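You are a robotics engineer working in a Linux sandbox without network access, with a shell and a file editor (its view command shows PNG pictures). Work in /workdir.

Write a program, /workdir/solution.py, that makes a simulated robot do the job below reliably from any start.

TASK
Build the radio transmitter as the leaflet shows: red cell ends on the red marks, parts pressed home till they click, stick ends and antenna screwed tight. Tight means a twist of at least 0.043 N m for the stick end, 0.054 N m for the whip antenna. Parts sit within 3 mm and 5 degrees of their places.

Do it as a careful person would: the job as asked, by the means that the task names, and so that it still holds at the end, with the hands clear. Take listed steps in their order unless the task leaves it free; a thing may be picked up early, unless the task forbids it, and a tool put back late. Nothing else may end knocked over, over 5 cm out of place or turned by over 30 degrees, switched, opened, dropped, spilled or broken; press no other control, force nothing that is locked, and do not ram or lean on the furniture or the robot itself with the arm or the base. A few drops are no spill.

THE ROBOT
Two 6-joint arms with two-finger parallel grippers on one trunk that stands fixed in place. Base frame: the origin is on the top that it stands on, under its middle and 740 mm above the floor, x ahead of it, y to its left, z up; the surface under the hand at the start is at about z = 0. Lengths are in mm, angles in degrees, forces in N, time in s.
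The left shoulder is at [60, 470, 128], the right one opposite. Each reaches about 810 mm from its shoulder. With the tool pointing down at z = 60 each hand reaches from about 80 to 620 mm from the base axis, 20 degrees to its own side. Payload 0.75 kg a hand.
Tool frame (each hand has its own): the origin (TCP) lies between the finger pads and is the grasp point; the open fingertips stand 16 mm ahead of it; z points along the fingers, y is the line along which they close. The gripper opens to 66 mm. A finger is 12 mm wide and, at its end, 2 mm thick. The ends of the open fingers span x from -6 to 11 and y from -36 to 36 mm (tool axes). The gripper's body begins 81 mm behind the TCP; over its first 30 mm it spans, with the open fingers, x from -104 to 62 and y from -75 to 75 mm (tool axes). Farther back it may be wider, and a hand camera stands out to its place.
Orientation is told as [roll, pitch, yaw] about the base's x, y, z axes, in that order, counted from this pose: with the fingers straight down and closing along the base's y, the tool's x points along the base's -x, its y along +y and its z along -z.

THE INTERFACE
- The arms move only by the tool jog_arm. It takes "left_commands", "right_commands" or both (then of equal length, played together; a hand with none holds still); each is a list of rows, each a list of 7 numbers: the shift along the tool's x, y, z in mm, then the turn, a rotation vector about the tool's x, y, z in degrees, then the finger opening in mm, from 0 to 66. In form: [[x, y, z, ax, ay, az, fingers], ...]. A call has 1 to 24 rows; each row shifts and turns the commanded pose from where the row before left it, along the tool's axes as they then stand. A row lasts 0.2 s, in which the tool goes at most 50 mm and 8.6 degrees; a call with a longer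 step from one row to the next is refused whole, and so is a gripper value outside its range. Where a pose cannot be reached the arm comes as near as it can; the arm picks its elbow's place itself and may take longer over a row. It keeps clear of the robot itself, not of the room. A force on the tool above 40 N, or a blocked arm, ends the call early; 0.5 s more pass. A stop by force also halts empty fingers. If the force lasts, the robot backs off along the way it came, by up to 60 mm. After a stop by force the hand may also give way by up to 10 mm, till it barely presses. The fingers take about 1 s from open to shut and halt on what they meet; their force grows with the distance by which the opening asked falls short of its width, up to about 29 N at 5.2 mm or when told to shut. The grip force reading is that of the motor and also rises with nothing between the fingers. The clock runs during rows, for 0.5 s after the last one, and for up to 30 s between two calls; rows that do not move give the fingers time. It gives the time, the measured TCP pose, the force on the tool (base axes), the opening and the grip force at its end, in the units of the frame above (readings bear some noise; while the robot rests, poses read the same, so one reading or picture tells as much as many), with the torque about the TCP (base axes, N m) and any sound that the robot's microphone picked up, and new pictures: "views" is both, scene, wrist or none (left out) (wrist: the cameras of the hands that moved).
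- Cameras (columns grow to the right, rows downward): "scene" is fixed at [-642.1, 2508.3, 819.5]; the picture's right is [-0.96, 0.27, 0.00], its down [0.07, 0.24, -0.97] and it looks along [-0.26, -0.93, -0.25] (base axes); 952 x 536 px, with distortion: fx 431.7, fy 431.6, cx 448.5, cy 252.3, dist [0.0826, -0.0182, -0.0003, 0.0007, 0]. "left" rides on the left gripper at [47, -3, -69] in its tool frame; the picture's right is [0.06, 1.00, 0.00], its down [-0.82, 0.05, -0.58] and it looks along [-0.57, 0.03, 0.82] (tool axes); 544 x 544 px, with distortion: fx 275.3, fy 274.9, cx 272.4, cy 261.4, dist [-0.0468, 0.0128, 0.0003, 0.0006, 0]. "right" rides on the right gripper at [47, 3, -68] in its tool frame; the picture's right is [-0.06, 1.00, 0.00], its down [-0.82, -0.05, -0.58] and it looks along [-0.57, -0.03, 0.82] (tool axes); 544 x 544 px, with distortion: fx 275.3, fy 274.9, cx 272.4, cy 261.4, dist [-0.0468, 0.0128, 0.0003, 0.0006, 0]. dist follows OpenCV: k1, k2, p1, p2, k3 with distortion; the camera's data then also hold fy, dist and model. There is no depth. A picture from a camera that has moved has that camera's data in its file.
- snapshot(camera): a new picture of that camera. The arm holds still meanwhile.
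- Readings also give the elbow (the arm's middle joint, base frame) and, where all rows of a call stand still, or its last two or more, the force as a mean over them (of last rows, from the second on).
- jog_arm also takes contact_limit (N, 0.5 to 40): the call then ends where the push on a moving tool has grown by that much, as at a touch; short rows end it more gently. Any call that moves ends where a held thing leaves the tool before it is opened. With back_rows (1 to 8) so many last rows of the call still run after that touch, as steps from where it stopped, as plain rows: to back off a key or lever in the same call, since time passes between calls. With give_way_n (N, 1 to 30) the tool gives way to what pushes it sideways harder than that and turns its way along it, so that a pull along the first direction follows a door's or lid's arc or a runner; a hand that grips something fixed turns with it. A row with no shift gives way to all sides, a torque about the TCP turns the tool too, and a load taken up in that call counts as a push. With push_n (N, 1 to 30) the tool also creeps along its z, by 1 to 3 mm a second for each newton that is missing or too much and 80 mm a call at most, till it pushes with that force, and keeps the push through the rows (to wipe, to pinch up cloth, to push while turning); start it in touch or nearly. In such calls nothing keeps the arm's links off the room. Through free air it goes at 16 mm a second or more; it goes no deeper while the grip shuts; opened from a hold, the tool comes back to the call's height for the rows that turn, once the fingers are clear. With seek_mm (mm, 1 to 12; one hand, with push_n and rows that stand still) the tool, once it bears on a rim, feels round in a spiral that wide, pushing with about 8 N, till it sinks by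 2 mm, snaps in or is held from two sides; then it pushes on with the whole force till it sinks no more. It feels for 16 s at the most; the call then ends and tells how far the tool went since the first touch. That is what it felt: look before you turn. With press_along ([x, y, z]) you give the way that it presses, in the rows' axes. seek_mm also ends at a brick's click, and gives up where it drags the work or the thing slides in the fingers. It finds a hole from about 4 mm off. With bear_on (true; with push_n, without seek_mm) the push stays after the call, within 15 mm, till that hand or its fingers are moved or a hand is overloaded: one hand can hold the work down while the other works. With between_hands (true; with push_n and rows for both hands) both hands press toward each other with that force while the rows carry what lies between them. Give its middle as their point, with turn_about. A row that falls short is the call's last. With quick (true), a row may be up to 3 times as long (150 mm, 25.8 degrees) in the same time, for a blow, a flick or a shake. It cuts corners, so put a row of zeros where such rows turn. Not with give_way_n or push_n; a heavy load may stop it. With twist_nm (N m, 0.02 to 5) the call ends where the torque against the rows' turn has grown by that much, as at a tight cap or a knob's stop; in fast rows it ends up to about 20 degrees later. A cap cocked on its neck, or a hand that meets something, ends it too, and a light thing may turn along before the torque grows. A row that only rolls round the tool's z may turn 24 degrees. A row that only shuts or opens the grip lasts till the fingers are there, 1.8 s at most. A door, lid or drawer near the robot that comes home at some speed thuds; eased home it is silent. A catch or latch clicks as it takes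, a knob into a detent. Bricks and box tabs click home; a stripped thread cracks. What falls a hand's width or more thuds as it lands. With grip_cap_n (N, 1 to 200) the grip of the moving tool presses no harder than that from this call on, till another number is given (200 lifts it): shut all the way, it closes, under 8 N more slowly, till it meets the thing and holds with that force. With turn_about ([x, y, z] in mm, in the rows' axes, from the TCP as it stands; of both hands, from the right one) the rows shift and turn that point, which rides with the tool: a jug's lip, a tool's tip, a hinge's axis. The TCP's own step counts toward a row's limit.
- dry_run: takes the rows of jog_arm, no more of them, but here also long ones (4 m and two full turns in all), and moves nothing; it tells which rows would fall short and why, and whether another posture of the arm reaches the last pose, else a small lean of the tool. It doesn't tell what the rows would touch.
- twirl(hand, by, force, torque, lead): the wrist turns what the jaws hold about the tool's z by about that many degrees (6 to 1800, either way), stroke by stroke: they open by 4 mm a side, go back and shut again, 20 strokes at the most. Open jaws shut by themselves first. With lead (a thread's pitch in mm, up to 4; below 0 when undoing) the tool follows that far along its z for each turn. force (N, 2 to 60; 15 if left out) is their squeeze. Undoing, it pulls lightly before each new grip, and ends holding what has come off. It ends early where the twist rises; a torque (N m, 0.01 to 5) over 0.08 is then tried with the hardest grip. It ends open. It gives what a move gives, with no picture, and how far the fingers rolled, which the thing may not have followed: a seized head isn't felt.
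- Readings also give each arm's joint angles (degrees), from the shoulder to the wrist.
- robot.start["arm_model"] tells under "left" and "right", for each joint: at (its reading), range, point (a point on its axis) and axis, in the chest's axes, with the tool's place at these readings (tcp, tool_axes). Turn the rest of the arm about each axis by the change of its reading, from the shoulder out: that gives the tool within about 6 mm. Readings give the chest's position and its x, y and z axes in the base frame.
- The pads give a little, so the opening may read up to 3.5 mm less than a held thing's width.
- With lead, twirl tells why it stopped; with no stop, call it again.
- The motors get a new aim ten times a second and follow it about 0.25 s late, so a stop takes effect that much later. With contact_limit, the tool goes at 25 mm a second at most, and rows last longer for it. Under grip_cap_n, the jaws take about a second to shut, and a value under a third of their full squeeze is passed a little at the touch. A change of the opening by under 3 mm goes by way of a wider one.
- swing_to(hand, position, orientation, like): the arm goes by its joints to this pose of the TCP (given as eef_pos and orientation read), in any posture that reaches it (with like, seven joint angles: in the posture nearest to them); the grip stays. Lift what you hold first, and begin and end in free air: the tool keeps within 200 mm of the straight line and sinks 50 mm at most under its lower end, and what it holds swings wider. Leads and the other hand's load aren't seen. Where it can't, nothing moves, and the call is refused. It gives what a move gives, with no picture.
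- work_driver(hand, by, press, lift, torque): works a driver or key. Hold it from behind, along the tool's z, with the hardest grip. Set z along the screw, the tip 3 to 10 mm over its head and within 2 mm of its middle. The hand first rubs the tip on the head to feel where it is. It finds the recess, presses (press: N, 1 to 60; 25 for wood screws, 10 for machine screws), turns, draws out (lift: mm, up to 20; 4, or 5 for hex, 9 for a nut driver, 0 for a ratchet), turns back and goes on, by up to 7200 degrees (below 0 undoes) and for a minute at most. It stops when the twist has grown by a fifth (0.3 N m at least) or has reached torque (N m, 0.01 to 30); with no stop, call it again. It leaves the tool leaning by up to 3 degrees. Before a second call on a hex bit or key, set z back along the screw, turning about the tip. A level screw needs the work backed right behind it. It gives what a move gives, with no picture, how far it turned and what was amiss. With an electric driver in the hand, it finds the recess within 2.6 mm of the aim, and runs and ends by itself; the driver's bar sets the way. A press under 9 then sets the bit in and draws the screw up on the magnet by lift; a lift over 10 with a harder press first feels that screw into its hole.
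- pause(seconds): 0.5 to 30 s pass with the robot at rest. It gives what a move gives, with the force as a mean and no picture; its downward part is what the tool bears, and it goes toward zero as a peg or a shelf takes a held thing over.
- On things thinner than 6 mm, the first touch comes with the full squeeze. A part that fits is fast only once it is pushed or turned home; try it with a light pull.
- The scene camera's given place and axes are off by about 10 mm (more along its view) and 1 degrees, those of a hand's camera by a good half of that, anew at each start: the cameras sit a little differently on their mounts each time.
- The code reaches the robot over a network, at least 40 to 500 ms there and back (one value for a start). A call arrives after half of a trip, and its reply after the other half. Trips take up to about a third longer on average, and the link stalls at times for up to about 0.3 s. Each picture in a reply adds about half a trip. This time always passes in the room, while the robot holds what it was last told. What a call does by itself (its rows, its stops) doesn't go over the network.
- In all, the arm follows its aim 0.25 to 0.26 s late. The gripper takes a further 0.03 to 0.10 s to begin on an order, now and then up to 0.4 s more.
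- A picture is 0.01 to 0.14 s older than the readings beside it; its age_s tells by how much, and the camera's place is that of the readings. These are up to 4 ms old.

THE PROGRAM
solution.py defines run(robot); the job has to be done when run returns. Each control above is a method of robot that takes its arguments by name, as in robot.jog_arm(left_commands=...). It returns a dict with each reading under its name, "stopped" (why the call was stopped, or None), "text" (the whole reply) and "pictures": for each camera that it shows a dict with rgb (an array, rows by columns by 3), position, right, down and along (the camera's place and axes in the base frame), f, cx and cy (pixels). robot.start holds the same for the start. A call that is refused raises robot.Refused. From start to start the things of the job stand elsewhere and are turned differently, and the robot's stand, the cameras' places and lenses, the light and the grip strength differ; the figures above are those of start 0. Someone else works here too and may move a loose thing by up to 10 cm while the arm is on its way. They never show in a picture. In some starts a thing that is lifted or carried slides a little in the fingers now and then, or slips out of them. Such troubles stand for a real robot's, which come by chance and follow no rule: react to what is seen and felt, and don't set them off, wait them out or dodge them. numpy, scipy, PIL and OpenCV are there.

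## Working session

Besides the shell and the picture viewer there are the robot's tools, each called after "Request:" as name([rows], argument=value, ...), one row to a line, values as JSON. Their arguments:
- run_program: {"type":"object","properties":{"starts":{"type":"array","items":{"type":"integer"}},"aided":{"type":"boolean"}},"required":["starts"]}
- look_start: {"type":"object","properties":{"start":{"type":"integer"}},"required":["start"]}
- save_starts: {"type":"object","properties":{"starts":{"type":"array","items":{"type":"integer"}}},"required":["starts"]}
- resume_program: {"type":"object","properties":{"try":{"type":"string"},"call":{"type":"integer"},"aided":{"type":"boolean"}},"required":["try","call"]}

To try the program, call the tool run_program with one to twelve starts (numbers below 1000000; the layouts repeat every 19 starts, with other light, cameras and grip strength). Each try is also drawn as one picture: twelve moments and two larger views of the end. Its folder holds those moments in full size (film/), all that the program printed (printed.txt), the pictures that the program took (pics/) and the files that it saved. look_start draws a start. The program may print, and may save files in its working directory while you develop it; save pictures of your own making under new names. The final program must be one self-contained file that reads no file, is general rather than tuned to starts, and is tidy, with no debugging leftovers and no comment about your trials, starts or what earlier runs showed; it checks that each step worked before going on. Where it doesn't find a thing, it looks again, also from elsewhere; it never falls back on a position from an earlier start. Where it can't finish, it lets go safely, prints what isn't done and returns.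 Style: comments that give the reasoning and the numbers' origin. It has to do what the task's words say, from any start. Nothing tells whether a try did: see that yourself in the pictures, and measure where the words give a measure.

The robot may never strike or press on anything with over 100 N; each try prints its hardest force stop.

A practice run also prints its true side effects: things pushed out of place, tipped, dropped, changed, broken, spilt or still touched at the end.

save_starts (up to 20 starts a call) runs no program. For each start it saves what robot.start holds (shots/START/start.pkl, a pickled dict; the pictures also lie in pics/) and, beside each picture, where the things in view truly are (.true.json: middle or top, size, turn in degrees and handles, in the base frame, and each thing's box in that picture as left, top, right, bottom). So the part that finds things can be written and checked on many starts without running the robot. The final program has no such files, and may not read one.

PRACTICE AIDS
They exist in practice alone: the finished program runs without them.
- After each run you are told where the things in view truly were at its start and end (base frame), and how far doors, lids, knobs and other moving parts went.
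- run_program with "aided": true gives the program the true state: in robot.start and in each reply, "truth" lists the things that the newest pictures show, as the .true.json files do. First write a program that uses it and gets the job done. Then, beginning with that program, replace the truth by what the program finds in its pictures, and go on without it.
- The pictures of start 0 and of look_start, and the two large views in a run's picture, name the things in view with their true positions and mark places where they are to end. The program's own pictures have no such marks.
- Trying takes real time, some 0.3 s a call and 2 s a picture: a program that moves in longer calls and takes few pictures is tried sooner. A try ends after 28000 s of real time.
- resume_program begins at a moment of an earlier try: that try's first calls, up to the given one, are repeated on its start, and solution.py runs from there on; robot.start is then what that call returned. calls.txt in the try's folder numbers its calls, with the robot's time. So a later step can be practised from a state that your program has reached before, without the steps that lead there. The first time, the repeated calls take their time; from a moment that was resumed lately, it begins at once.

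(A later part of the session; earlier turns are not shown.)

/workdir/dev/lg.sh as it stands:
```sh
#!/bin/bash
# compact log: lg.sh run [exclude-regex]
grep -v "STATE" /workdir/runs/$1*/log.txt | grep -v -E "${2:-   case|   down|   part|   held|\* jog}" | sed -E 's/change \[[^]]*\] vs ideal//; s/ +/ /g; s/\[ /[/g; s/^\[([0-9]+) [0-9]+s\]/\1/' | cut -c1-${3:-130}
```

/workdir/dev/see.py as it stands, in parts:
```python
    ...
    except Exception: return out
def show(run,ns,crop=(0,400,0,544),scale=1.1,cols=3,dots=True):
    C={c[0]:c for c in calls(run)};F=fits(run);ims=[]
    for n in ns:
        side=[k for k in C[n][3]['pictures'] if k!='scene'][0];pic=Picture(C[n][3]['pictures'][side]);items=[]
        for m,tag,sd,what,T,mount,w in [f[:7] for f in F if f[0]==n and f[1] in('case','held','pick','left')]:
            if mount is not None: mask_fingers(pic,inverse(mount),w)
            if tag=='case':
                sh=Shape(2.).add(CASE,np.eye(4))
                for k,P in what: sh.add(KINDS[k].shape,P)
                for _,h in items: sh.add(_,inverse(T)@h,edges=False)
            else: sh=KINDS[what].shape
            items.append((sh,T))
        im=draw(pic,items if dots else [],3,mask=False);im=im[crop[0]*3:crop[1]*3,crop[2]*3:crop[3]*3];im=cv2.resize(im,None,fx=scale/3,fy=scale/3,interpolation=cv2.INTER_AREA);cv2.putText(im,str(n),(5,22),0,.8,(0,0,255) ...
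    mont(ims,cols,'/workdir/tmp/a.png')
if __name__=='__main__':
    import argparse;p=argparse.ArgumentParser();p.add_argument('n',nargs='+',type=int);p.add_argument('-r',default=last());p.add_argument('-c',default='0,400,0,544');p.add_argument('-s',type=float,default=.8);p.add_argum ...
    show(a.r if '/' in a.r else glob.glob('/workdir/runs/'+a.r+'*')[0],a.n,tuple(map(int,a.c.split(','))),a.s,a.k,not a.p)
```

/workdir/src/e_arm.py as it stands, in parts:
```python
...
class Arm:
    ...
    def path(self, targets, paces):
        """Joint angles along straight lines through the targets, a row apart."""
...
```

Request:
run_program(starts=[38,39,40,41,42,43,44,45,46,47], aided=true)

```text
start 38: the program ran to its end; ended at 943 s after 375 calls; force stops 0; side effects: none; picture: runs/022_start38/film.png
truly, at the start (base frame, mm): transmitter case middle [334.0, 50.0, 20.0], turned -90.0 degrees; stick gimbal middle [489.0, 283.0, 23.0], turned -86.0 degrees; stick gimbal middle [171.0, 247.0, 23.0], turned 12.0 degrees; screen module middle [235.0, 196.0, 11.0], turned -81.0 degrees; gimbal bezel middle [310.0, 246.0, 8.0], turned 152.0 degrees; stick end middle [468.0, 207.0, 8.0], turned -179.0 degrees; button module middle [211.0, -308.0, 14.0], turned 172.0 degrees; trim wheel middle [507.0, -56.0, 8.0], turned 178.0 degrees; round cell middle [102.0, -30.0, 9.0], turned -158.0 degrees; gimbal bezel middle [98.0, 92.0, 8.0], turned -10.0 degrees; stick end middle [393.0, -71.0, 8.0], turned -162.0 degrees; button module middle [364.0, -212.0, 14.0], turned -86.0 degrees; trim wheel middle [437.0, -216.0, 8.0], turned -92.0 degrees; round cell middle [219.0, -5.0, 9.0], turned -114.0 degrees; battery cover middle [444.0, -28.0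, 11.0], turned -97.0 degrees; whip antenna middle [490.0, -190.0, 48.0], turned -90.0 degrees
truly, at the end (base frame, mm): transmitter case middle [328.0, 47.0, 20.0], turned -91.0 degrees; stick gimbal middle [489.0, 283.0, 23.0], turned -86.0 degrees; stick gimbal middle [171.0, 247.0, 23.0], turned 12.0 degrees; screen module middle [334.0, 47.0, 31.0], turned -91.0 degrees; gimbal bezel middle [310.0, 246.0, 8.0], turned 152.0 degrees; stick end middle [468.0, 207.0, 8.0], turned -179.0 degrees; round cell middle [280.0, 88.0, 29.0], turned -91.0 degrees; gimbal bezel middle [98.0, 92.0, 8.0], turned -10.0 degrees; button module middle [382.0, 124.0, 34.0], turned 89.0 degrees; round cell middle [279.0, 8.0, 29.0], turned -91.0 degrees; battery cover middle [444.0, -28.0, 11.0], turned -97.0 degrees; whip antenna middle [490.0, -190.0, 48.0], turned -90.0 degrees; propeller tube middle [297.0, 475.0, 43.0], turned -90.0 degrees; top deck middle [316.0, -360.0, 16.0], turned -90.0 degrees; field battery middle [225.0, 465.0, 28.0], turned -115.0 degrees; drone battery middle [290.0, -280.0, 11.0], turned -84.0 degrees
Trouble: the button does not go into its place.
Trouble: the button is not where it was.
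Trouble: the cover is not where it was.
Trouble: no cover is within reach.
Trouble: no cover is within reach.
Giving up: no cover is within reach.
Not fitted: cover, gimbal, gimbal, bezel, bezel, stick end, stick end, antenna.

start 39: the program ran to its end; ended at 1377 s after 575 calls; force stops 0; side effects: none; picture: runs/022_start39/film.png
truly, at the start (base frame, mm): transmitter case middle [314.0, 13.0, 20.0], turned -95.0 degrees; stick gimbal middle [389.0, 173.0, 23.0], turned -20.0 degrees; stick gimbal middle [304.0, 315.0, 23.0], turned 132.0 degrees; screen module middle [132.0, 146.0, 11.0], turned -17.0 degrees; gimbal bezel middle [144.0, -10.0, 8.0], turned 113.0 degrees; button module middle [414.0, -98.0, 14.0], turned -67.0 degrees; trim wheel middle [282.0, 188.0, 8.0], turned -152.0 degrees; round cell middle [198.0, -149.0, 9.0], turned 113.0 degrees; gimbal bezel middle [172.0, 303.0, 8.0], turned 30.0 degrees; stick end middle [289.0, 145.0, 8.0], turned -175.0 degrees; button module middle [455.0, -229.0, 14.0], turned 45.0 degrees; trim wheel middle [575.0, -258.0, 8.0], turned -1.0 degrees; round cell middle [340.0, -203.0, 9.0], turned 25.0 degrees; battery cover middle [463.0, 17.0, 11.0], turned 67.0 degrees; whip antenna middle [490.0, -190.0, 48.0], turned -90.0 degrees; drone battery middle [290.0, -280.0, 11.0], turned -84.0 degrees
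truly, at the end (base frame, mm): transmitter case middle [309.0, 2.0, 20.0], turned -95.0 degrees; stick gimbal middle [323.0, 57.0, 43.0], turned 175.0 degrees; screen module middle [315.0, 2.0, 31.0], turned -94.0 degrees; gimbal bezel middle [314.0, -55.0, 38.0], turned 85.0 degrees; button module middle [368.0, 75.0, 33.0], turned -94.0 degrees; trim wheel middle [365.0, 40.0, 38.0], turned -156.0 degrees; gimbal bezel middle [323.0, 57.0, 38.0], turned -5.0 degrees; stick end middle [323.0, 57.0, 66.0], turned 157.0 degrees; battery cover middle [261.0, 6.0, 31.0], turned 85.0 degrees; whip antenna middle [362.0, -2.0, 73.0], turned 48.0 degrees; propeller tube middle [297.0, 475.0, 43.0], turned -90.0 degrees; top deck middle [316.0, -360.0, 16.0], turned -90.0 degrees; field battery middle [225.0, 465.0, 28.0], turned -115.0 degrees; drone battery middle [290.0, -280.0, 11.0], turned -84.0 degrees; cell checker middle [223.0, 538.0, 30.0], turned -90.0 degrees; flight controller middle [380.0, -280.0, 4.0], turned -102.0 degrees
Trouble: the cover does not go into its place.
The transmitter is built.

start 40: the program ran to its end; ended at 798 s after 295 calls; force stops 0; side effects: none; picture: runs/022_start40/film.png
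truly, at the start (base frame, mm): transmitter case middle [334.0, 50.0, 20.0], turned -90.0 degrees; stick gimbal middle [344.0, 283.0, 23.0], turned 83.0 degrees; stick gimbal middle [420.0, 227.0, 23.0], turned 55.0 degrees; screen module middle [477.0, 326.0, 11.0], turned -50.0 degrees; gimbal bezel middle [148.0, 194.0, 8.0], turned 122.0 degrees; stick end middle [433.0, -56.0, 8.0], turned -56.0 degrees; button module middle [462.0, -132.0, 14.0], turned -138.0 degrees; trim wheel middle [176.0, 24.0, 8.0], turned -134.0 degrees; round cell middle [233.0, -116.0, 9.0], turned 85.0 degrees; gimbal bezel middle [369.0, 406.0, 8.0], turned 51.0 degrees; stick end middle [416.0, -103.0, 8.0], turned 136.0 degrees; button module middle [368.0, -139.0, 14.0], turned -43.0 degrees; trim wheel middle [298.0, -202.0, 8.0], turned 59.0 degrees; round cell middle [177.0, 98.0, 9.0], turned 118.0 degrees; battery cover middle [475.0, 55.0, 11.0], turned -86.0 degrees; whip antenna middle [490.0, -190.0, 48.0], turned -90.0 degrees
truly, at the end (base frame, mm): transmitter case middle [332.0, 49.0, 20.0], turned -90.0 degrees; stick gimbal middle [344.0, 283.0, 23.0], turned 83.0 degrees; stick gimbal middle [420.0, 227.0, 23.0], turned 55.0 degrees; screen module middle [338.0, 49.0, 31.0], turned -90.0 degrees; gimbal bezel middle [148.0, 194.0, 8.0], turned 122.0 degrees; button module middle [384.0, -29.0, 33.0], turned -90.0 degrees; round cell middle [283.0, 9.0, 29.0], turned -92.0 degrees; gimbal bezel middle [369.0, 406.0, 8.0], turned 51.0 degrees; trim wheel middle [385.0, 7.0, 38.0], turned 59.0 degrees; round cell middle [284.0, 89.0, 29.0], turned -89.0 degrees; battery cover middle [475.0, 55.0, 11.0], turned -86.0 degrees; whip antenna middle [490.0,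 -190.0, 48.0], turned -90.0 degrees; propeller tube middle [297.0, 475.0, 43.0], turned -90.0 degrees; top deck middle [316.0, -360.0, 16.0], turned -90.0 degrees; field battery middle [225.0, 465.0, 28.0], turned -115.0 degrees; drone battery middle [290.0, -280.0, 11.0], turned -84.0 degrees
Trouble: the cover is not where it was.
Trouble: no cover is within reach.
Trouble: no cover is within reach.
Giving up: no cover is within reach.
Not fitted: cover, gimbal, gimbal, bezel, bezel, stick end, stick end, antenna.

start 41: the program ran to its end; ended at 795 s after 289 calls; force stops 0; side effects: none; picture: runs/022_start41/film.png
truly, at the start (base frame, mm): transmitter case middle [353.0, 31.0, 20.0], turned -90.0 degrees; stick gimbal middle [211.0, 83.0, 23.0], turned 157.0 degrees; stick gimbal middle [290.0, 183.0, 23.0], turned 62.0 degrees; screen module middle [180.0, 167.0, 11.0], turned 176.0 degrees; gimbal bezel middle [431.0, 238.0, 8.0], turned -20.0 degrees; button module middle [475.0, -98.0, 14.0], turned 90.0 degrees; trim wheel middle [216.0, -114.0, 8.0], turned 93.0 degrees; round cell middle [414.0, -127.0, 9.0], turned 165.0 degrees; gimbal bezel middle [157.0, 274.0, 8.0], turned -35.0 degrees; stick end middle [242.0, -13.0, 8.0], turned -147.0 degrees; button module middle [453.0, -61.0, 14.0], turned -96.0 degrees; round cell middle [378.0, -188.0, 9.0], turned 162.0 degrees; battery cover middle [482.0, 57.0, 11.0], turned 100.0 degrees; whip antenna middle [490.0, -190.0, 48.0], turned -90.0 degrees; drone battery middle [290.0, -280.0, 11.0], turned -84.0 degrees; flight controller middle [380.0, -280.0, 4.0], turned -102.0 degrees
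truly, at the end (base frame, mm): transmitter case middle [351.0, 32.0, 20.0], turned -89.0 degrees; stick gimbal middle [211.0, 83.0, 23.0], turned 157.0 degrees; stick gimbal middle [290.0, 183.0, 23.0], turned 62.0 degrees; screen module middle [357.0, 32.0, 31.0], turned -89.0 degrees; gimbal bezel middle [431.0, 238.0, 8.0], turned -20.0 degrees; stick end middle [448.0, -238.0, 8.0], turned 142.0 degrees; round cell middle [304.0, -8.0, 30.0], turned -89.0 degrees; gimbal bezel middle [157.0, 274.0, 8.0], turned -35.0 degrees; button module middle [403.0, 111.0, 33.0], turned 90.0 degrees; trim wheel middle [404.0, 75.0, 38.0], turned -16.0 degrees; round cell middle [303.0, 72.0, 30.0], turned -89.0 degrees; battery cover middle [482.0, 57.0, 11.0], turned 100.0 degrees; whip antenna middle [490.0, -190.0, 48.0], turned -90.0 degrees; propeller tube middle [297.0, 475.0, 43.0], turned -90.0 degrees; top deck middle [316.0, -360.0, 16.0], turned -90.0 degrees; field battery middle [225.0, 465.0, 28.0], turned -115.0 degrees
Trouble: the cover is not where it was.
Trouble: no cover is within reach.
Trouble: no cover is within reach.
Giving up: no cover is within reach.
Not fitted: cover, gimbal, gimbal, bezel, bezel, stick end, stick end, antenna.

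start 42: the program ran to its end; ended at 1243 s after 500 calls; force stops 0; side effects: none; picture: runs/022_start42/film.png
truly, at the start (base frame, mm): transmitter case middle [344.0, 76.0, 20.0], turned -91.0 degrees; stick gimbal middle [226.0, 103.0, 23.0], turned 62.0 degrees; stick gimbal middle [334.0, 218.0, 23.0], turned 50.0 degrees; screen module middle [478.0, 95.0, 11.0], turned -49.0 degrees; gimbal bezel middle [429.0, 231.0, 8.0], turned -35.0 degrees; stick end middle [478.0, -146.0, 8.0], turned -154.0 degrees; button module middle [168.0, 170.0, 14.0], turned 105.0 degrees; trim wheel middle [485.0, -25.0, 8.0], turned -113.0 degrees; round cell middle [184.0, -237.0, 9.0], turned 169.0 degrees; gimbal bezel middle [124.0, 261.0, 8.0], turned -2.0 degrees; stick end middle [180.0, 5.0, 8.0], turned 128.0 degrees; button module middle [465.0, -84.0, 14.0], turned 138.0 degrees; trim wheel middle [158.0, -36.0, 8.0], turned -28.0 degrees; round cell middle [315.0, -202.0, 9.0], turned 36.0 degrees; battery cover middle [379.0, 341.0, 11.0], turned -159.0 degrees; whip antenna middle [490.0, -190.0, 48.0], turned -90.0 degrees
truly, at the end (base frame, mm): transmitter case middle [331.0, 85.0, 20.0], turned -90.0 degrees; stick gimbal middle [341.0, 29.0, 43.0], turned 90.0 degrees; stick gimbal middle [341.0, 141.0, 43.0], turned 90.0 degrees; screen module middle [337.0, 85.0, 31.0], turned -90.0 degrees; gimbal bezel middle [341.0, 29.0, 38.0], turned -90.0 degrees; stick end middle [341.0, 141.0, 66.0], turned -92.0 degrees; button module middle [385.0, 163.0, 34.0], turned 90.0 degrees; trim wheel middle [385.0, 127.0, 38.0], turned -113.0 degrees; gimbal bezel middle [342.0, 141.0, 38.0], turned 0.0 degrees; stick end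 middle [341.0, 29.0, 66.0], turned 76.0 degrees; button module middle [384.0, 7.0, 34.0], turned 90.0 degrees; trim wheel middle [384.0, 43.0, 38.0], turned -12.0 degrees; battery cover middle [283.0, 85.0, 31.0], turned 90.0 degrees; whip antenna middle [384.0, 85.0, 73.0], turned 99.0 degrees; propeller tube middle [297.0, 475.0, 43.0], turned -90.0 degrees; top deck middle [316.0, -360.0, 16.0], turned -90.0 degrees
Trouble: the wheel is not where it was.
The transmitter is built.

start 43: the program ran to its end; ended at 1043 s after 347 calls; force stops 0; side effects: none; picture: runs/022_start43/film.png
truly, at the start (base frame, mm): transmitter case middle [324.0, 51.0, 20.0], turned -100.0 degrees; stick gimbal middle [374.0, 215.0, 23.0], turned 149.0 degrees; screen module middle [474.0, 211.0, 11.0], turned -49.0 degrees; gimbal bezel middle [197.0, 330.0, 8.0], turned -32.0 degrees; stick end middle [200.0, -76.0, 8.0], turned 86.0 degrees; button module middle [485.0, -65.0, 14.0], turned 103.0 degrees; trim wheel middle [406.0, -208.0, 8.0], turned -28.0 degrees; round cell middle [231.0, -207.0, 9.0], turned 46.0 degrees; gimbal bezel middle [194.0, 225.0, 8.0], turned -134.0 degrees; stick end middle [431.0, -102.0, 8.0], turned 5.0 degrees; button module middle [207.0, -25.0, 14.0], turned -122.0 degrees; trim wheel middle [634.0, -198.0, 8.0], turned -95.0 degrees; round cell middle [137.0, -42.0, 9.0], turned -166.0 degrees; battery cover middle [450.0, 70.0, 11.0], turned -92.0 degrees; whip antenna middle [490.0, -190.0, 48.0], turned -90.0 degrees; drone battery middle [290.0, -280.0, 11.0], turned -84.0 degrees
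truly, at the end (base frame, mm): transmitter case middle [322.0, 50.0, 20.0], turned -102.0 degrees; stick gimbal middle [374.0, 215.0, 23.0], turned 149.0 degrees; screen module middle [327.0, 48.0, 31.0], turned -102.0 degrees; gimbal bezel middle [197.0, 330.0, 8.0], turned -32.0 degrees; stick end middle [200.0, -76.0, 8.0], turned 86.0 degrees; button module middle [358.0, -37.0, 34.0], turned 80.0 degrees; trim wheel middle [365.0, -2.0, 38.0], turned -10.0 degrees; round cell middle [282.0, 99.0, 29.0], turned -102.0 degrees; gimbal bezel middle [194.0, 225.0, 8.0], turned -134.0 degrees; stick end middle [431.0, -102.0, 8.0], turned 5.0 degrees; button module middle [389.0, 115.0, 34.0], turned -101.0 degrees; trim wheel middle [382.0, 80.0, 38.0], turned -76.0 degrees; round cell middle [266.0, 20.0, 29.0], turned -101.0 degrees; battery cover middle [450.0, 70.0, 11.0], turned -92.0 degrees; whip antenna middle [490.0, -190.0, 48.0], turned -90.0 degrees; propeller tube middle [297.0, 475.0, 43.0], turned -90.0 degrees
Trouble: the right arm was stopped: stopped in row 7 (right hand): the held thing left the tool; the commanded pose is now the measured one.
Trouble: the cover is not where it was.
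Trouble: no cover is within reach.
Trouble: no cover is within reach.
Giving up: no cover is within reach.
Not fitted: cover, gimbal, gimbal, bezel, bezel, stick end, stick end, antenna.

start 44: the program ran to its end; ended at 844 s after 274 calls; force stops 0; side effects: none; picture: runs/022_start44/film.png
truly, at the start (base frame, mm): transmitter case middle [351.0, 54.0, 20.0], turned -89.0 degrees; stick gimbal middle [318.0, 196.0, 23.0], turned -68.0 degrees; stick gimbal middle [328.0, 293.0, 23.0], turned 0.0 degrees; screen module middle [245.0, 313.0, 11.0], turned -168.0 degrees; button module middle [363.0, -111.0, 14.0], turned 169.0 degrees; round cell middle [77.0, -97.0, 9.0], turned 8.0 degrees; gimbal bezel middle [268.0, 444.0, 8.0], turned 120.0 degrees; stick end middle [501.0, 0.0, 8.0], turned 59.0 degrees; trim wheel middle [459.0, -48.0, 8.0], turned -151.0 degrees; round cell middle [277.0, -167.0, 9.0], turned -173.0 degrees; battery cover middle [479.0, 165.0, 11.0], turned -106.0 degrees; whip antenna middle [490.0, -140.0, 48.0], turned -90.0 degrees; drone battery middle [290.0, -230.0, 11.0], turned -84.0 degrees; flight controller middle [380.0, -230.0, 4.0], turned -102.0 degrees; nose camera middle [457.0, -232.0, 11.0], turned -60.0 degrees; top deck middle [316.0, -310.0, 16.0], turned -90.0 degrees
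truly, at the end (base frame, mm): transmitter case middle [349.0, 54.0, 20.0], turned -89.0 degrees; stick gimbal middle [318.0, 196.0, 23.0], turned -68.0 degrees; stick gimbal middle [328.0, 293.0, 23.0], turned 0.0 degrees; screen module middle [355.0, 54.0, 31.0], turned -88.0 degrees; round cell middle [300.0, 92.0, 29.0], turned -89.0 degrees; gimbal bezel middle [268.0, 444.0, 8.0], turned 120.0 degrees; button module middle [400.0, 133.0, 34.0], turned 90.0 degrees; trim wheel middle [403.0, 13.0, 38.0], turned 180.0 degrees; round cell middle [302.0, 12.0, 29.0], turned -88.0 degrees; battery cover middle [479.0, 165.0, 11.0], turned -106.0 degrees; whip antenna middle [490.0, -140.0, 48.0], turned -90.0 degrees; top deck middle [316.0, -310.0, 16.0], turned -90.0 degrees; propeller tube middle [297.0, 525.0, 43.0], turned -90.0 degrees; quadcopter frame middle [365.0, -480.0, 36.0], turned -90.0 degrees; drone battery middle [290.0, -230.0, 11.0], turned -84.0 degrees; flight controller middle [380.0, -230.0, 4.0], turned -102.0 degrees
Trouble: the cover is not where it was.
Trouble: no cover is within reach.
Trouble: no cover is within reach.
Giving up: no cover is within reach.
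Not fitted: cover, gimbal, gimbal, bezel, bezel, stick end, stick end, antenna.

start 45: the program ran to its end; ended at 1123 s after 385 calls; force stops 0; side effects: none; picture: runs/022_start45/film.png
truly, at the start (base frame, mm): transmitter case middle [272.0, 158.0, 20.0], turned -94.0 degrees; stick gimbal middle [190.0, 400.0, 23.0], turned -123.0 degrees; stick gimbal middle [293.0, 483.0, 23.0], turned -24.0 degrees; screen module middle [422.0, 265.0, 11.0], turned -38.0 degrees; gimbal bezel middle [152.0, 234.0, 8.0], turned 3.0 degrees; stick end middle [369.0, 114.0, 8.0], turned -9.0 degrees; button module middle [349.0, 22.0, 14.0], turned 166.0 degrees; trim wheel middle [438.0, -111.0, 8.0], turned 150.0 degrees; round cell middle [383.0, -105.0, 9.0], turned -102.0 degrees; gimbal bezel middle [437.0, 455.0, 8.0], turned 119.0 degrees; stick end middle [587.0, -161.0, 8.0], turned 95.0 degrees; button module middle [496.0, 53.0, 14.0], turned -41.0 degrees; trim wheel middle [185.0, -110.0, 8.0], turned 19.0 degrees; round cell middle [77.0, 100.0, 9.0], turned -41.0 degrees; battery cover middle [453.0, 134.0, 11.0], turned 91.0 degrees; whip antenna middle [490.0, -90.0, 48.0], turned -90.0 degrees
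truly, at the end (base frame, mm): transmitter case middle [270.0, 155.0, 20.0], turned -92.0 degrees; stick gimbal middle [190.0, 400.0, 23.0], turned -123.0 degrees; stick gimbal middle [293.0, 483.0, 23.0], turned -24.0 degrees; screen module middle [276.0, 155.0, 31.0], turned -92.0 degrees; gimbal bezel middle [152.0, 234.0, 8.0], turned 3.0 degrees; stick end middle [369.0, 114.0, 8.0], turned -9.0 degrees; button module middle [321.0, 76.0, 33.0], turned 89.0 degrees; trim wheel middle [324.0, 196.0, 38.0], turned -123.0 degrees; round cell middle [221.0, 117.0, 29.0], turned -92.0 degrees; gimbal bezel middle [437.0, 455.0, 8.0], turned 119.0 degrees; stick end middle [587.0, -161.0, 8.0], turned 95.0 degrees; button module middle [325.0, 232.0, 33.0], turned -93.0 degrees; trim wheel middle [322.0, 112.0, 38.0], turned 47.0 degrees; round cell middle [223.0, 197.0, 30.0], turned -92.0 degrees; battery cover middle [453.0, 134.0, 11.0], turned 91.0 degrees; whip antenna middle [490.0, -90.0, 48.0], turned -90.0 degrees
Trouble: the screen is not where it was.
Trouble: a pose is out of reach.
Trouble: the cover is not where it was.
Trouble: no cover is within reach.
Trouble: no cover is within reach.
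Giving up: no cover is within reach.
Not fitted: cover, gimbal, gimbal, bezel, bezel, stick end, stick end, antenna.

start 46: the program ran to its end; ended at 960 s after 355 calls; force stops 0; side effects: none; picture: runs/022_start46/film.png
truly, at the start (base frame, mm): transmitter case middle [324.0, 63.0, 20.0], turned -89.0 degrees; stick gimbal middle [144.0, -57.0, 23.0], turned 106.0 degrees; stick gimbal middle [118.0, 139.0, 23.0], turned 123.0 degrees; screen module middle [273.0, 257.0, 11.0], turned 125.0 degrees; gimbal bezel middle [320.0, 347.0, 8.0], turned 84.0 degrees; stick end middle [412.0, -108.0, 8.0], turned 44.0 degrees; button module middle [506.0, -99.0, 14.0], turned 150.0 degrees; round cell middle [571.0, -266.0, 9.0], turned 138.0 degrees; gimbal bezel middle [415.0, 294.0, 8.0], turned 104.0 degrees; stick end middle [412.0, -215.0, 8.0], turned -9.0 degrees; button module middle [117.0, -137.0, 14.0], turned -15.0 degrees; trim wheel middle [279.0, -188.0, 8.0], turned 46.0 degrees; round cell middle [456.0, -98.0, 9.0], turned -84.0 degrees; battery cover middle [470.0, 128.0, 11.0], turned -79.0 degrees; whip antenna middle [490.0, -190.0, 48.0], turned -90.0 degrees; drone battery middle [290.0, -280.0, 11.0], turned -84.0 degrees
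truly, at the end (base frame, mm): transmitter case middle [324.0, 57.0, 20.0], turned -89.0 degrees; stick gimbal middle [144.0, -57.0, 23.0], turned 106.0 degrees; stick gimbal middle [118.0, 139.0, 23.0], turned 123.0 degrees; screen module middle [330.0, 57.0, 31.0], turned -89.0 degrees; gimbal bezel middle [320.0, 347.0, 8.0], turned 84.0 degrees; trim wheel middle [376.0, 100.0, 38.0], turned -60.0 degrees; round cell middle [276.0, 96.0, 29.0], turned -90.0 degrees; gimbal bezel middle [415.0, 294.0, 8.0], turned 104.0 degrees; stick end middle [412.0, -215.0, 8.0], turned -9.0 degrees; button module middle [379.0, -20.0, 33.0], turned -88.0 degrees; trim wheel middle [378.0, 16.0, 38.0], turned 47.0 degrees; round cell middle [277.0, 16.0, 30.0], turned -88.0 degrees; battery cover middle [470.0, 128.0, 11.0], turned -79.0 degrees; whip antenna middle [490.0, -190.0, 48.0], turned -90.0 degrees; propeller tube middle [297.0, 475.0, 43.0], turned -90.0 degrees; top deck middle [316.0, -360.0, 16.0], turned -90.0 degrees
Trouble: a pose is out of reach.
Trouble: the cover is not where it was.
Trouble: the cover is not where it was.
Trouble: no cover is within reach.
Giving up: no cover is within reach.
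Not fitted: cover, gimbal, gimbal, bezel, bezel, stick end, stick end, antenna.

start 47: the program ran to its end; ended at 755 s after 303 calls; force stops 0; side effects: none; picture: runs/022_start47/film.png
truly, at the start (base frame, mm): transmitter case middle [334.0, 0.0, 20.0], turned -90.0 degrees; stick gimbal middle [276.0, 149.0, 23.0], turned 165.0 degrees; stick gimbal middle [136.0, 18.0, 23.0], turned 136.0 degrees; screen module middle [495.0, 263.0, 11.0], turned 173.0 degrees; gimbal bezel middle [384.0, 205.0, 8.0], turned -6.0 degrees; stick end middle [112.0, -262.0, 8.0], turned -130.0 degrees; button module middle [281.0, -283.0, 14.0], turned 15.0 degrees; trim wheel middle [360.0, -171.0, 8.0], turned 21.0 degrees; round cell middle [395.0, -259.0, 9.0], turned 91.0 degrees; gimbal bezel middle [276.0, 345.0, 8.0], turned -178.0 degrees; stick end middle [348.0, -231.0, 8.0], turned 155.0 degrees; button module middle [224.0, -11.0, 14.0], turned 68.0 degrees; trim wheel middle [579.0, -302.0, 8.0], turned 115.0 degrees; round cell middle [167.0, -142.0, 9.0], turned -14.0 degrees; battery cover middle [473.0, -62.0, 11.0], turned -98.0 degrees; whip antenna middle [490.0, -240.0, 48.0], turned -90.0 degrees
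truly, at the end (base frame, mm): transmitter case middle [329.0, -8.0, 20.0], turned -90.0 degrees; stick gimbal middle [276.0, 149.0, 23.0], turned 165.0 degrees; stick gimbal middle [136.0, 18.0, 23.0], turned 136.0 degrees; screen module middle [335.0, -8.0, 31.0], turned -90.0 degrees; gimbal bezel middle [384.0, 205.0, 8.0], turned -6.0 degrees; stick end middle [112.0, -262.0, 8.0], turned -130.0 degrees; button module middle [382.0, 70.0, 33.0], turned 90.0 degrees; trim wheel middle [382.0, 34.0, 38.0], turned -10.0 degrees; round cell middle [281.0, 32.0, 29.0], turned -90.0 degrees; gimbal bezel middle [276.0, 345.0, 8.0], turned -178.0 degrees; stick end middle [348.0, -231.0, 8.0], turned 155.0 degrees; button module middle [382.0, -86.0, 33.0], turned 90.0 degrees; trim wheel middle [382.0, -50.0, 38.0], turned 144.0 degrees; round cell middle [281.0, -48.0, 30.0], turned -90.0 degrees; battery cover middle [473.0, -62.0, 11.0], turned -98.0 degrees; whip antenna middle [490.0, -240.0, 48.0], turned -90.0 degrees
Trouble: the cover is not where it was.
Trouble: no cover is within reach.
Trouble: no cover is within reach.
Giving up: no cover is within reach.
Not fitted: cover, gimbal, gimbal, bezel, bezel, stick end, stick end, antenna.
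```

```bash
cd /workdir; for s in 38 39 40 41 42 43 44 45 46 47; do echo == $s; bash dev/lg.sh 022_start$s zzz 150 | grep -A3 "PLAN cover" | head -4; done
```

```text
== 38
271 PLAN cover [451.38 -29.17] right 0 -10 1.10 [0. -42.] 180.00
273 part 0.39 57.43 [1.17 -2.71 0.02 0.01 0.01 -0.29]
274 part 0.48 76.28 [0.93 -3.08 -0.27 0.02 0.08 -0.02]
274 TROUBLE the cover is not where it was
== 39
215 PLAN cover [468.21 19.02] right 0 -20 4.35 [0. -42.] 180.00
217 part 0.80 106.60 [0.09 0.86 0.3 0.01 0.01 -0.11]
220 down [0.4 0.57 0.03]
222 held 0.98 102.87 [0.94 0.04 1.31 0.26 -0.07 -0.02] w 28.40
== 40
192 PLAN cover [473.14 54.43] left 180 -10 1.08 [0. -42.] 180.00
194 part 0.38 51.49 [0.88 -0.75 0.14 0.01 -0.02 1.27]
195 part 0.41 60.10 [0.69 -1.98 0.13 0.02 -0.02 0.77]
195 TROUBLE the cover is not where it was
== 41
186 PLAN cover [484.8 59.42] left 180 -10 1.15 [0. -42.] 180.00
188 part 0.38 53.91 [-0.3 -2.14 0.05 0.01 -0.01 0.49]
189 part 0.47 76.51 [0.88 -2.83 0.44 0.02 0.09 0.59]
189 TROUBLE the cover is not where it was
== 42
189 PLAN cover [368.6 342.77] left 0 0 0.01 [0. -42.] 0.00
191 part 0.84 127.09 [-0.94 -0.53 0.68 0. 0.06 -0.09]
194 down [0.56 0.11 0.09]
196 held 1.00 129.31 [1.93 0.06 -0.86 0.07 0.09 0.12] w 28.00
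== 43
245 PLAN cover [458.5 69.15] left 180 0 0.31 [0. -42.] 180.00
246 part 0.47 76.94 [-0.49 -2.45 0. 0.01 0. 0.57]
247 part 0.45 67.32 [2.99 -2.35 -0.02 0.02 0. 0.51]
247 TROUBLE the cover is not where it was
== 44
172 PLAN cover [483.88 164.92] left 180 0 0.05 [0. -42.] 180.00
173 part 0.40 62.18 [-0.26 -2.39 -0.02 0.01 0.02 -0.08]
174 part 0.47 73.36 [-0.05 -2.72 -0. 0.01 0.02 -0.21]
174 TROUBLE the cover is not where it was
== 45
282 PLAN cover [454.05 132.18] left 180 0 0.01 [0. -42.] 180.00
284 part 0.46 70.92 [-0.06 -1.56 0.06 0.03 -0. 0.53]
285 part 0.49 73.40 [0.67 -1.8 0.31 0.04 0.06 0.39]
285 TROUBLE the cover is not where it was
== 46
250 PLAN cover [472.02 127.01] left 180 0 0.01 [0. -42.] 180.00
252 part 0.38 57.32 [0.48 -2.33 0.07 0.03 0. 0.98]
253 part 0.46 78.07 [0.79 -3.08 0.27 0.04 0.04 0.86]
253 TROUBLE the cover is not where it was
== 47
200 PLAN cover [477.91 -61.89] right 0 -10 1.03 [0. -42.] 180.00
201 * jog_arm None ['head pan, tilt: [0.7, 57.7]']
201 part 0.40 58.97 [1. -1.78 -0. 0.01 0. -0.63]
202 * jog_arm None ['head pan, tilt: [0.7, 57.7]']
```

```bash
cd /workdir; cat > dev/see2.py <<'E'
# python see2.py run start:n start:n ... -> tmp/a.png
from see import *
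import argparse,os
p=argparse.ArgumentParser();p.add_argument('run');p.add_argument('n',nargs='+');p.add_argument('-c',default='0,400,0,544');p.add_argument('-s',type=float,default=.72);p.add_argument('-k',type=int,default=4);p.add_argument('-p',action='store_true');a=p.parse_args()
if os.path.exists('/workdir/tmp/a.png'): os.remove('/workdir/tmp/a.png')
import see;ims=[];real=see.mont
def grab(i,c,f): ims.extend(i)
see.mont=grab
for t in a.n:
    s,ns=t.split(':');run=f'/workdir/runs/{a.run}_start{s}';have=sorted(int(f.split('/p')[-1][:4]) for f in glob.glob(run+'/p[0-9]*.png'))
    k=len(ims);show(run,[min(have,key=lambda h:abs(h-int(n))) for n in ns.split(',')],tuple(map(int,a.c.split(','))),a.s,a.k,not a.p)
    for im in ims[k:]: cv2.putText(im,'s'+s,(70,22),0,.8,(0,0,255),2)
real(ims,a.k,'/workdir/tmp/a.png')
E
echo
```

```text
(no output)
```

```bash
cd /workdir/dev; python see2.py 022 38:273 39:217 40:194 42:191 44:173 46:252 -c 0,360,0,544 -s 0.95 -k 3
```

```text
(no output)
```

View /workdir/tmp/a.png

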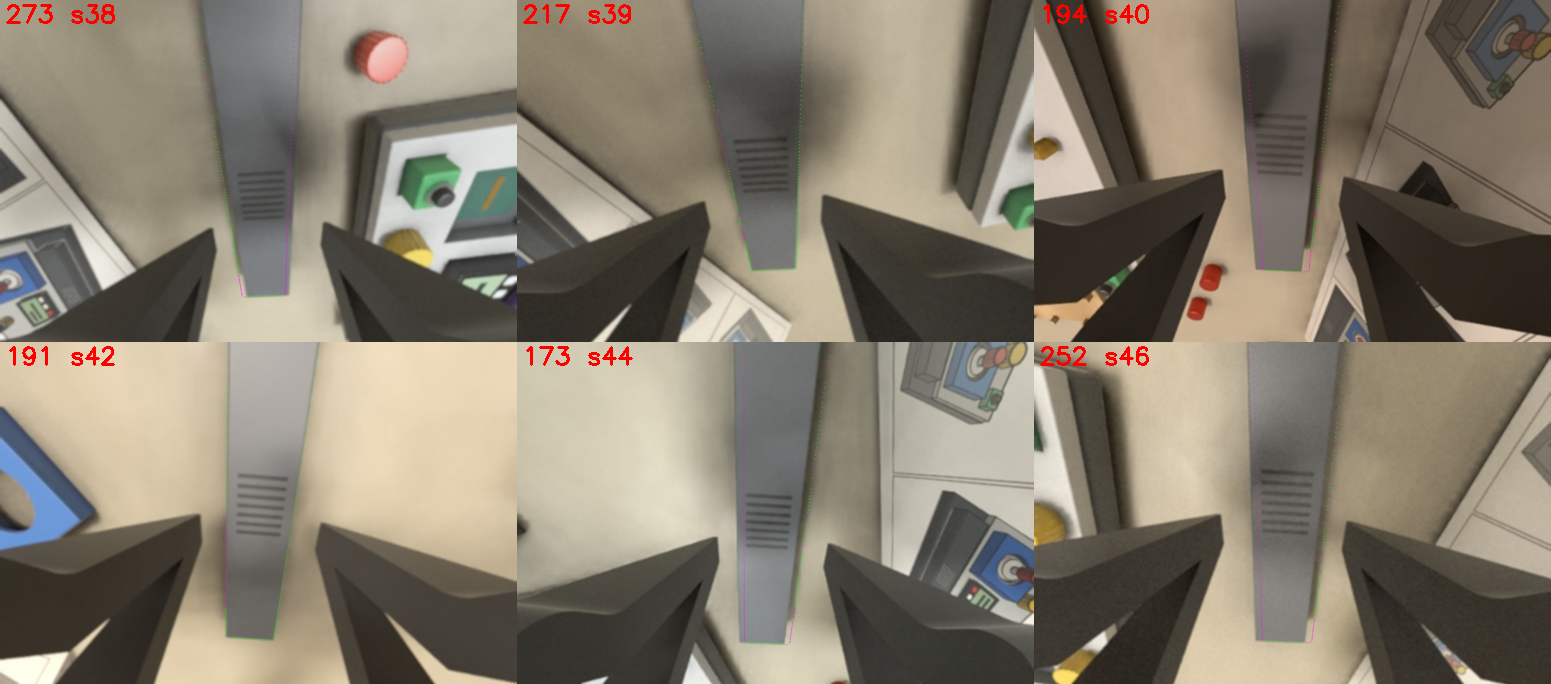

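```bash
cd /workdir; for s in 38 39 40 41 42 43 44 45 46 47; do echo == $s; bash dev/lg.sh 022_start$s zzz 150 | grep -E "TROUBLE|BLOCKED|NO SNAP|SLID|False|SURVEY|TIGHT|relay|\* .*(stopped|reach|thud|heard.*[^p]')" | cut -c1-110 | awk '{printf "%s | ", $0} END {print ""}' | sed -E 's/SURVEY ([0-9]+ [0-9]+)[^|]*/SURVEY \1 /g'; done
```

```text
== 38
45 SURVEY 15 15 | 73 SLID | 77 BLOCKED button 28.35 | 82 BLOCKED button 28.44 | 87 BLOCKED button 28.55 | 94 BLOCKED button 29.03 | 100 BLOCKED button 28.40 | 101 TROUBLE the button does not go into its place | 102 SLID | 125 SURVEY 14 14 | 134 SLID | 146 PLAN button [372.47 -213.84] right 270 0 9.01 relay [180. 45.] 180.00 | 147 PLAN button [372.19 -213.6 ] right 90 0 9.01 relay [180. 45.] 0.00 | 163 TROUBLE the button is not where it was | 179 SURVEY 13 13 | 265 SLID | 274 TROUBLE the cover is not where it was | 291 SURVEY 7 8 | 307 SURVEY 7 8 | 323 SURVEY 7 8 | 323 TROUBLE no cover is within reach | 340 SURVEY 7 8 | 356 SURVEY 7 8 | 372 SURVEY 7 8 | 372 TROUBLE no cover is within reach | 
== 39
45 SURVEY 15 15 | 73 SLID | 78 BLOCKED button 31.69 | 83 BLOCKED button 31.72 | 86 SLID | 108 SLID | 111 SLID | 111 BLOCKED button 31.60 | 113 SLID | 192 BLOCKED cell 34.24 | 198 BLOCKED cell 34.62 | 204 BLOCKED cell 29.42 | 233 SLID | 233 BLOCKED cover 31.01 | 235 SLID | 241 BLOCKED cover 31.44 | 248 BLOCKED cover 31.64 | 255 BLOCKED cover 30.90 | 262 BLOCKED cover 32.49 | 263 TROUBLE the cover does not go into its place | 287 SURVEY 8 8 | 395 stroke 0 False 319.50 [0.53 0.5 42.49] [0.11 -0.1 0. ]  | 400 stroke 1 False 319.61 [1.34 1.5 42.42] [0.06 -0.1 0.01]  | 405 stroke 2 False 319.56 [0.11 0.65 42.4 ] [-0.08 -0.03 0.03]  | 410 stroke 3 False 319.35 [1.95 0.23 42.51] [0.08 -0.1 0.02]  | 415 stroke 4 False 319.31 [0.59 0.01 42.63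] [-0.02 -0.06 0.03]  | 420 stroke 5 False 319.71 [0.47 0.46 42.55] [-0.04 0.06 0. ]  | 425 * jog_arm stopped in row 19 (right hand): the torque grew by the amount asked; the commanded pose is now t | 431 * jog_arm stopped in row 9 (right hand): the torque grew by the amount asked; the commanded pose is now th | 432 TIGHT 7 20.94 [-0.01 0.09 -0.01]  | 459 stroke 0 False 319.83 [0.24 0.79 38.55] [0.09 0.12 0.01]  | 464 stroke 1 False 319.64 [0.23 0.33 38.64] [0.01 0.03 0.01]  | 469 stroke 2 False 319.45 [0.33 0.2 38.95] [0.01 0.01 0.03]  | 473 stroke 3 False 319.36 [1.31 1.06 39.16] [-0.02 0.01 0.02]  | 478 stroke 4 False 319.56 [0.37 1.77 38.84] [0.01 0.02 -0.01]  | 483 stroke 5 False 319.47 [1.82 2.08 38.72] [-0.07 -0.03 0.05]  | 488 * jog_arm stopped in row 19 (left hand): the torque grew by the amount asked; the commanded pose is now th | 495 * jog_arm stopped in row 7 (left hand): the torque grew by the amount asked; the commanded pose is now the | 496 TIGHT 7 10.43 [-0.01 0. 0.02]  | 510 BLOCKED antenna 38.37 | 527 stroke 0 False 319.78 [0.7 6.94 42.35] [-0.1 0. 0.01]  | 533 stroke 1 False 319.59 [0.48 0.94 42.44] [-0.03 0.07 0.02]  | 538 stroke 2 False 319.53 [0.4 4.53 42.54] [0. -0.03 0.01]  | 543 stroke 3 False 319.43 [2.08 0.35 42.64] [0.09 -0.15 -0.02]  | 548 stroke 4 False 319.44 [1.23 0.89 42.56] [0.05 -0.03 0. ]  | 553 stroke 5 False 319.14 [2. 0.5 42.69] [0.04 -0.05 0.03]  | 558 stroke 6 False 319.34 [1.32 1. 42.49] [-0.09 0.14 0.02]  | 563 * jog_arm stopped in row 15 (right hand): the torque grew by the amount asked; the commanded pose is now t | 568 * jog_arm stopped in row 10 (right hand): the torque grew by the amount asked; the commanded pose is now t | 569 TIGHT 8 22.01 [-0.08 0.07 0. ]  | 
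== 40
45 SURVEY 15 15 | 53 SLID | 83 PLAN button [365.25 -139.2 ] right 270 0 9.01 relay [120. 60.] 180.00 | 195 TROUBLE the cover is not where it was | 211 SURVEY 7 8 | 227 SURVEY 7 8 | 243 SURVEY 7 8 | 243 TROUBLE no cover is within reach | 260 SURVEY 7 8 | 276 SURVEY 7 8 | 292 SURVEY 7 8 | 292 TROUBLE no cover is within reach | 
== 41
45 SURVEY 15 15 | 53 SLID | 80 PLAN button [456.45 -59.9 ] right 270 0 9.65 relay [120. -45.] 180.00 | 189 TROUBLE the cover is not where it was | 205 SURVEY 7 8 | 221 SURVEY 7 8 | 237 SURVEY 8 8 | 237 TROUBLE no cover is within reach | 254 SURVEY 7 8 | 270 SURVEY 7 8 | 286 SURVEY 7 8 | 286 TROUBLE no cover is within reach | 
== 42
45 SURVEY 15 15 | 104 TROUBLE the wheel is not where it was | 120 SURVEY 12 12 | 160 SLID | 179 SLID | 206 SLID | 236 SLID | 240 BLOCKED gimbal 29.67 | 242 SLID | 247 BLOCKED gimbal 29.80 | 312 stroke 0 False 319.80 [0.52 0.34 38.27] [0.09 0.03 0.03]  | 318 stroke 1 False 319.44 [2.24 1.61 38.2 ] [0.07 0.04 0.01]  | 324 stroke 2 False 319.13 [2.09 1.39 38.5 ] [0.09 0.05 0.05]  | 329 stroke 3 False 319.09 [2.32 3.4 38.24] [0.02 0.01 0.04]  | 334 stroke 4 False 319.60 [4.06 3.76 37.93] [-0.08 -0.07 0.01]  | 340 stroke 5 False 319.33 [0.83 1.59 38.31] [0.11 0.07 0. ]  | 345 stroke 6 False 319.25 [0.35 0.63 37.95] [0.07 0. 0.06]  | 351 * jog_arm stopped in row 4 (left hand): the torque grew by the amount asked; the commanded pose is now the | 358 * jog_arm stopped in row 5 (left hand): the torque grew by the amount asked; the commanded pose is now the | 359 TIGHT 8 4.56 [-0.02 -0.05 -0.01]  | 385 stroke 0 False 319.73 [2.19 1.98 38.37] [-0.02 0.07 0.02]  | 390 stroke 1 False 319.65 [0.14 2.73 38.39] [0.04 0.09 0.03]  | 395 stroke 2 False 319.46 [0.53 0.34 38.77] [0.01 -0.03 0.01]  | 400 stroke 3 False 319.34 [0.43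 0.69 38.78] [0.04 0.04 0. ]  | 405 stroke 4 False 319.43 [0.43 0.78 38.59] [0.08 0.07 0.04]  | 410 stroke 5 False 319.40 [0.68 0.95 38.68] [-0.13 -0.03 0.05]  | 415 * jog_arm stopped in row 21 (left hand): the torque grew by the amount asked; the commanded pose is now th | 421 * jog_arm stopped in row 5 (left hand): the torque grew by the amount asked; the commanded pose is now the | 422 TIGHT 7 1.95 [0.02 0.02 -0.01]  | 443 BLOCKED antenna 46.60 | 461 stroke 0 False 319.75 [2.49 0.57 38.26] [-0.03 -0.05 0.01]  | 466 stroke 1 False 319.89 [0.29 0.12 38.07] [-0.05 -0.15 0. ]  | 471 stroke 2 False 319.83 [1.48 1.17 38.18] [0.11 0.06 0.03]  | 477 stroke 3 False 319.92 [2.48 1.81 38.1 ] [0.07 0.06 0.03]  | 482 stroke 4 False 320.11 [0.7 1.24 38.28] [0.12 0.02 -0.02]  | 487 * jog_arm stopped in row 4 (left hand): the torque grew by the amount asked; the commanded pose is now the | 494 * jog_arm stopped in row 11 (left hand): the torque grew by the amount asked; the commanded pose is now th | 495 TIGHT 6 21.24 [0.2 0.14 0.01]  | 
== 43
45 SURVEY 14 15 | 61 SURVEY 14 15 | 77 SURVEY 14 15 | 174 * jog_arm stopped in row 7 (right hand): the held thing left the tool; the commanded pose is now the measu | 174 TROUBLE the right arm was stopped: stopped in row 7 (right hand): the held thing left the tool; the comman | 192 SURVEY 10 10 | 211 PLAN cell [238.96 -205.59] right 0 0 9.13 relay [180. 0.] 0.00 | 247 TROUBLE the cover is not where it was | 263 SURVEY 6 8 | 279 SURVEY 6 8 | 295 SURVEY 7 8 | 295 TROUBLE no cover is within reach | 312 SURVEY 6 8 | 328 SURVEY 6 8 | 344 SURVEY 6 8 | 344 TROUBLE no cover is within reach | 
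== 44
45 SURVEY 15 15 | 174 TROUBLE the cover is not where it was | 190 SURVEY 7 8 | 206 SURVEY 7 8 | 222 SURVEY 7 8 | 222 TROUBLE no cover is within reach | 239 SURVEY 7 8 | 255 SURVEY 7 8 | 271 SURVEY 7 8 | 271 TROUBLE no cover is within reach | 
== 45
45 SURVEY 15 15 | 48 TROUBLE the screen is not where it was | 64 SURVEY 15 15 | 92 SLID | 96 SLID | 96 BLOCKED button 38.33 | 98 SLID | 99 SLID | 100 SLID | 103 SLID | 103 BLOCKED button 35.77 | 105 SLID | 131 BLOCKED button 29.31 | 159 PLAN wheel [438.39 -111.64] right 30 0 9.00 relay [135. -15.] 60.00 | 207 SLID | 225 BLOCKED cell 31.55 | 232 SLID | 232 BLOCKED cell 28.21 | 232 TROUBLE a pose is out of reach | 256 SURVEY 9 9 | 270 BLOCKED cell 31.39 | 285 TROUBLE the cover is not where it was | 301 SURVEY 7 8 | 317 SURVEY 7 8 | 333 SURVEY 7 8 | 333 TROUBLE no cover is within reach | 350 SURVEY 7 8 | 366 SURVEY 7 8 | 382 SURVEY 7 8 | 382 TROUBLE no cover is within reach | 
== 46
45 SURVEY 15 15 | 60 BLOCKED screen 30.47 | 67 BLOCKED screen 28.43 | 73 BLOCKED screen 30.53 | 101 PLAN button [503.18 -102.59] right 270 -10 9.68 relay [150. 45.] 180.00 | 182 SLID | 202 TROUBLE a pose is out of reach | 227 SURVEY 9 9 | 237 SLID | 240 BLOCKED cell 29.93 | 253 TROUBLE the cover is not where it was | 269 SURVEY 7 8 | 285 SURVEY 7 8 | 301 SURVEY 8 8 | 303 TROUBLE the cover is not where it was | 320 SURVEY 7 8 | 336 SURVEY 7 8 | 352 SURVEY 7 8 | 352 TROUBLE no cover is within reach | 
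== 47
45 SURVEY 15 15 | 59 BLOCKED screen 29.43 | 135 BLOCKED wheel 39.10 | 159 BLOCKED cell 29.40 | 166 BLOCKED cell 31.42 | 202 TROUBLE the cover is not where it was | 219 SURVEY 7 8 | 235 SURVEY 7 8 | 251 SURVEY 7 8 | 251 TROUBLE no cover is within reach | 268 SURVEY 7 8 | 284 SURVEY 7 8 | 300 SURVEY 7 8 | 300 TROUBLE no cover is within reach | 
```

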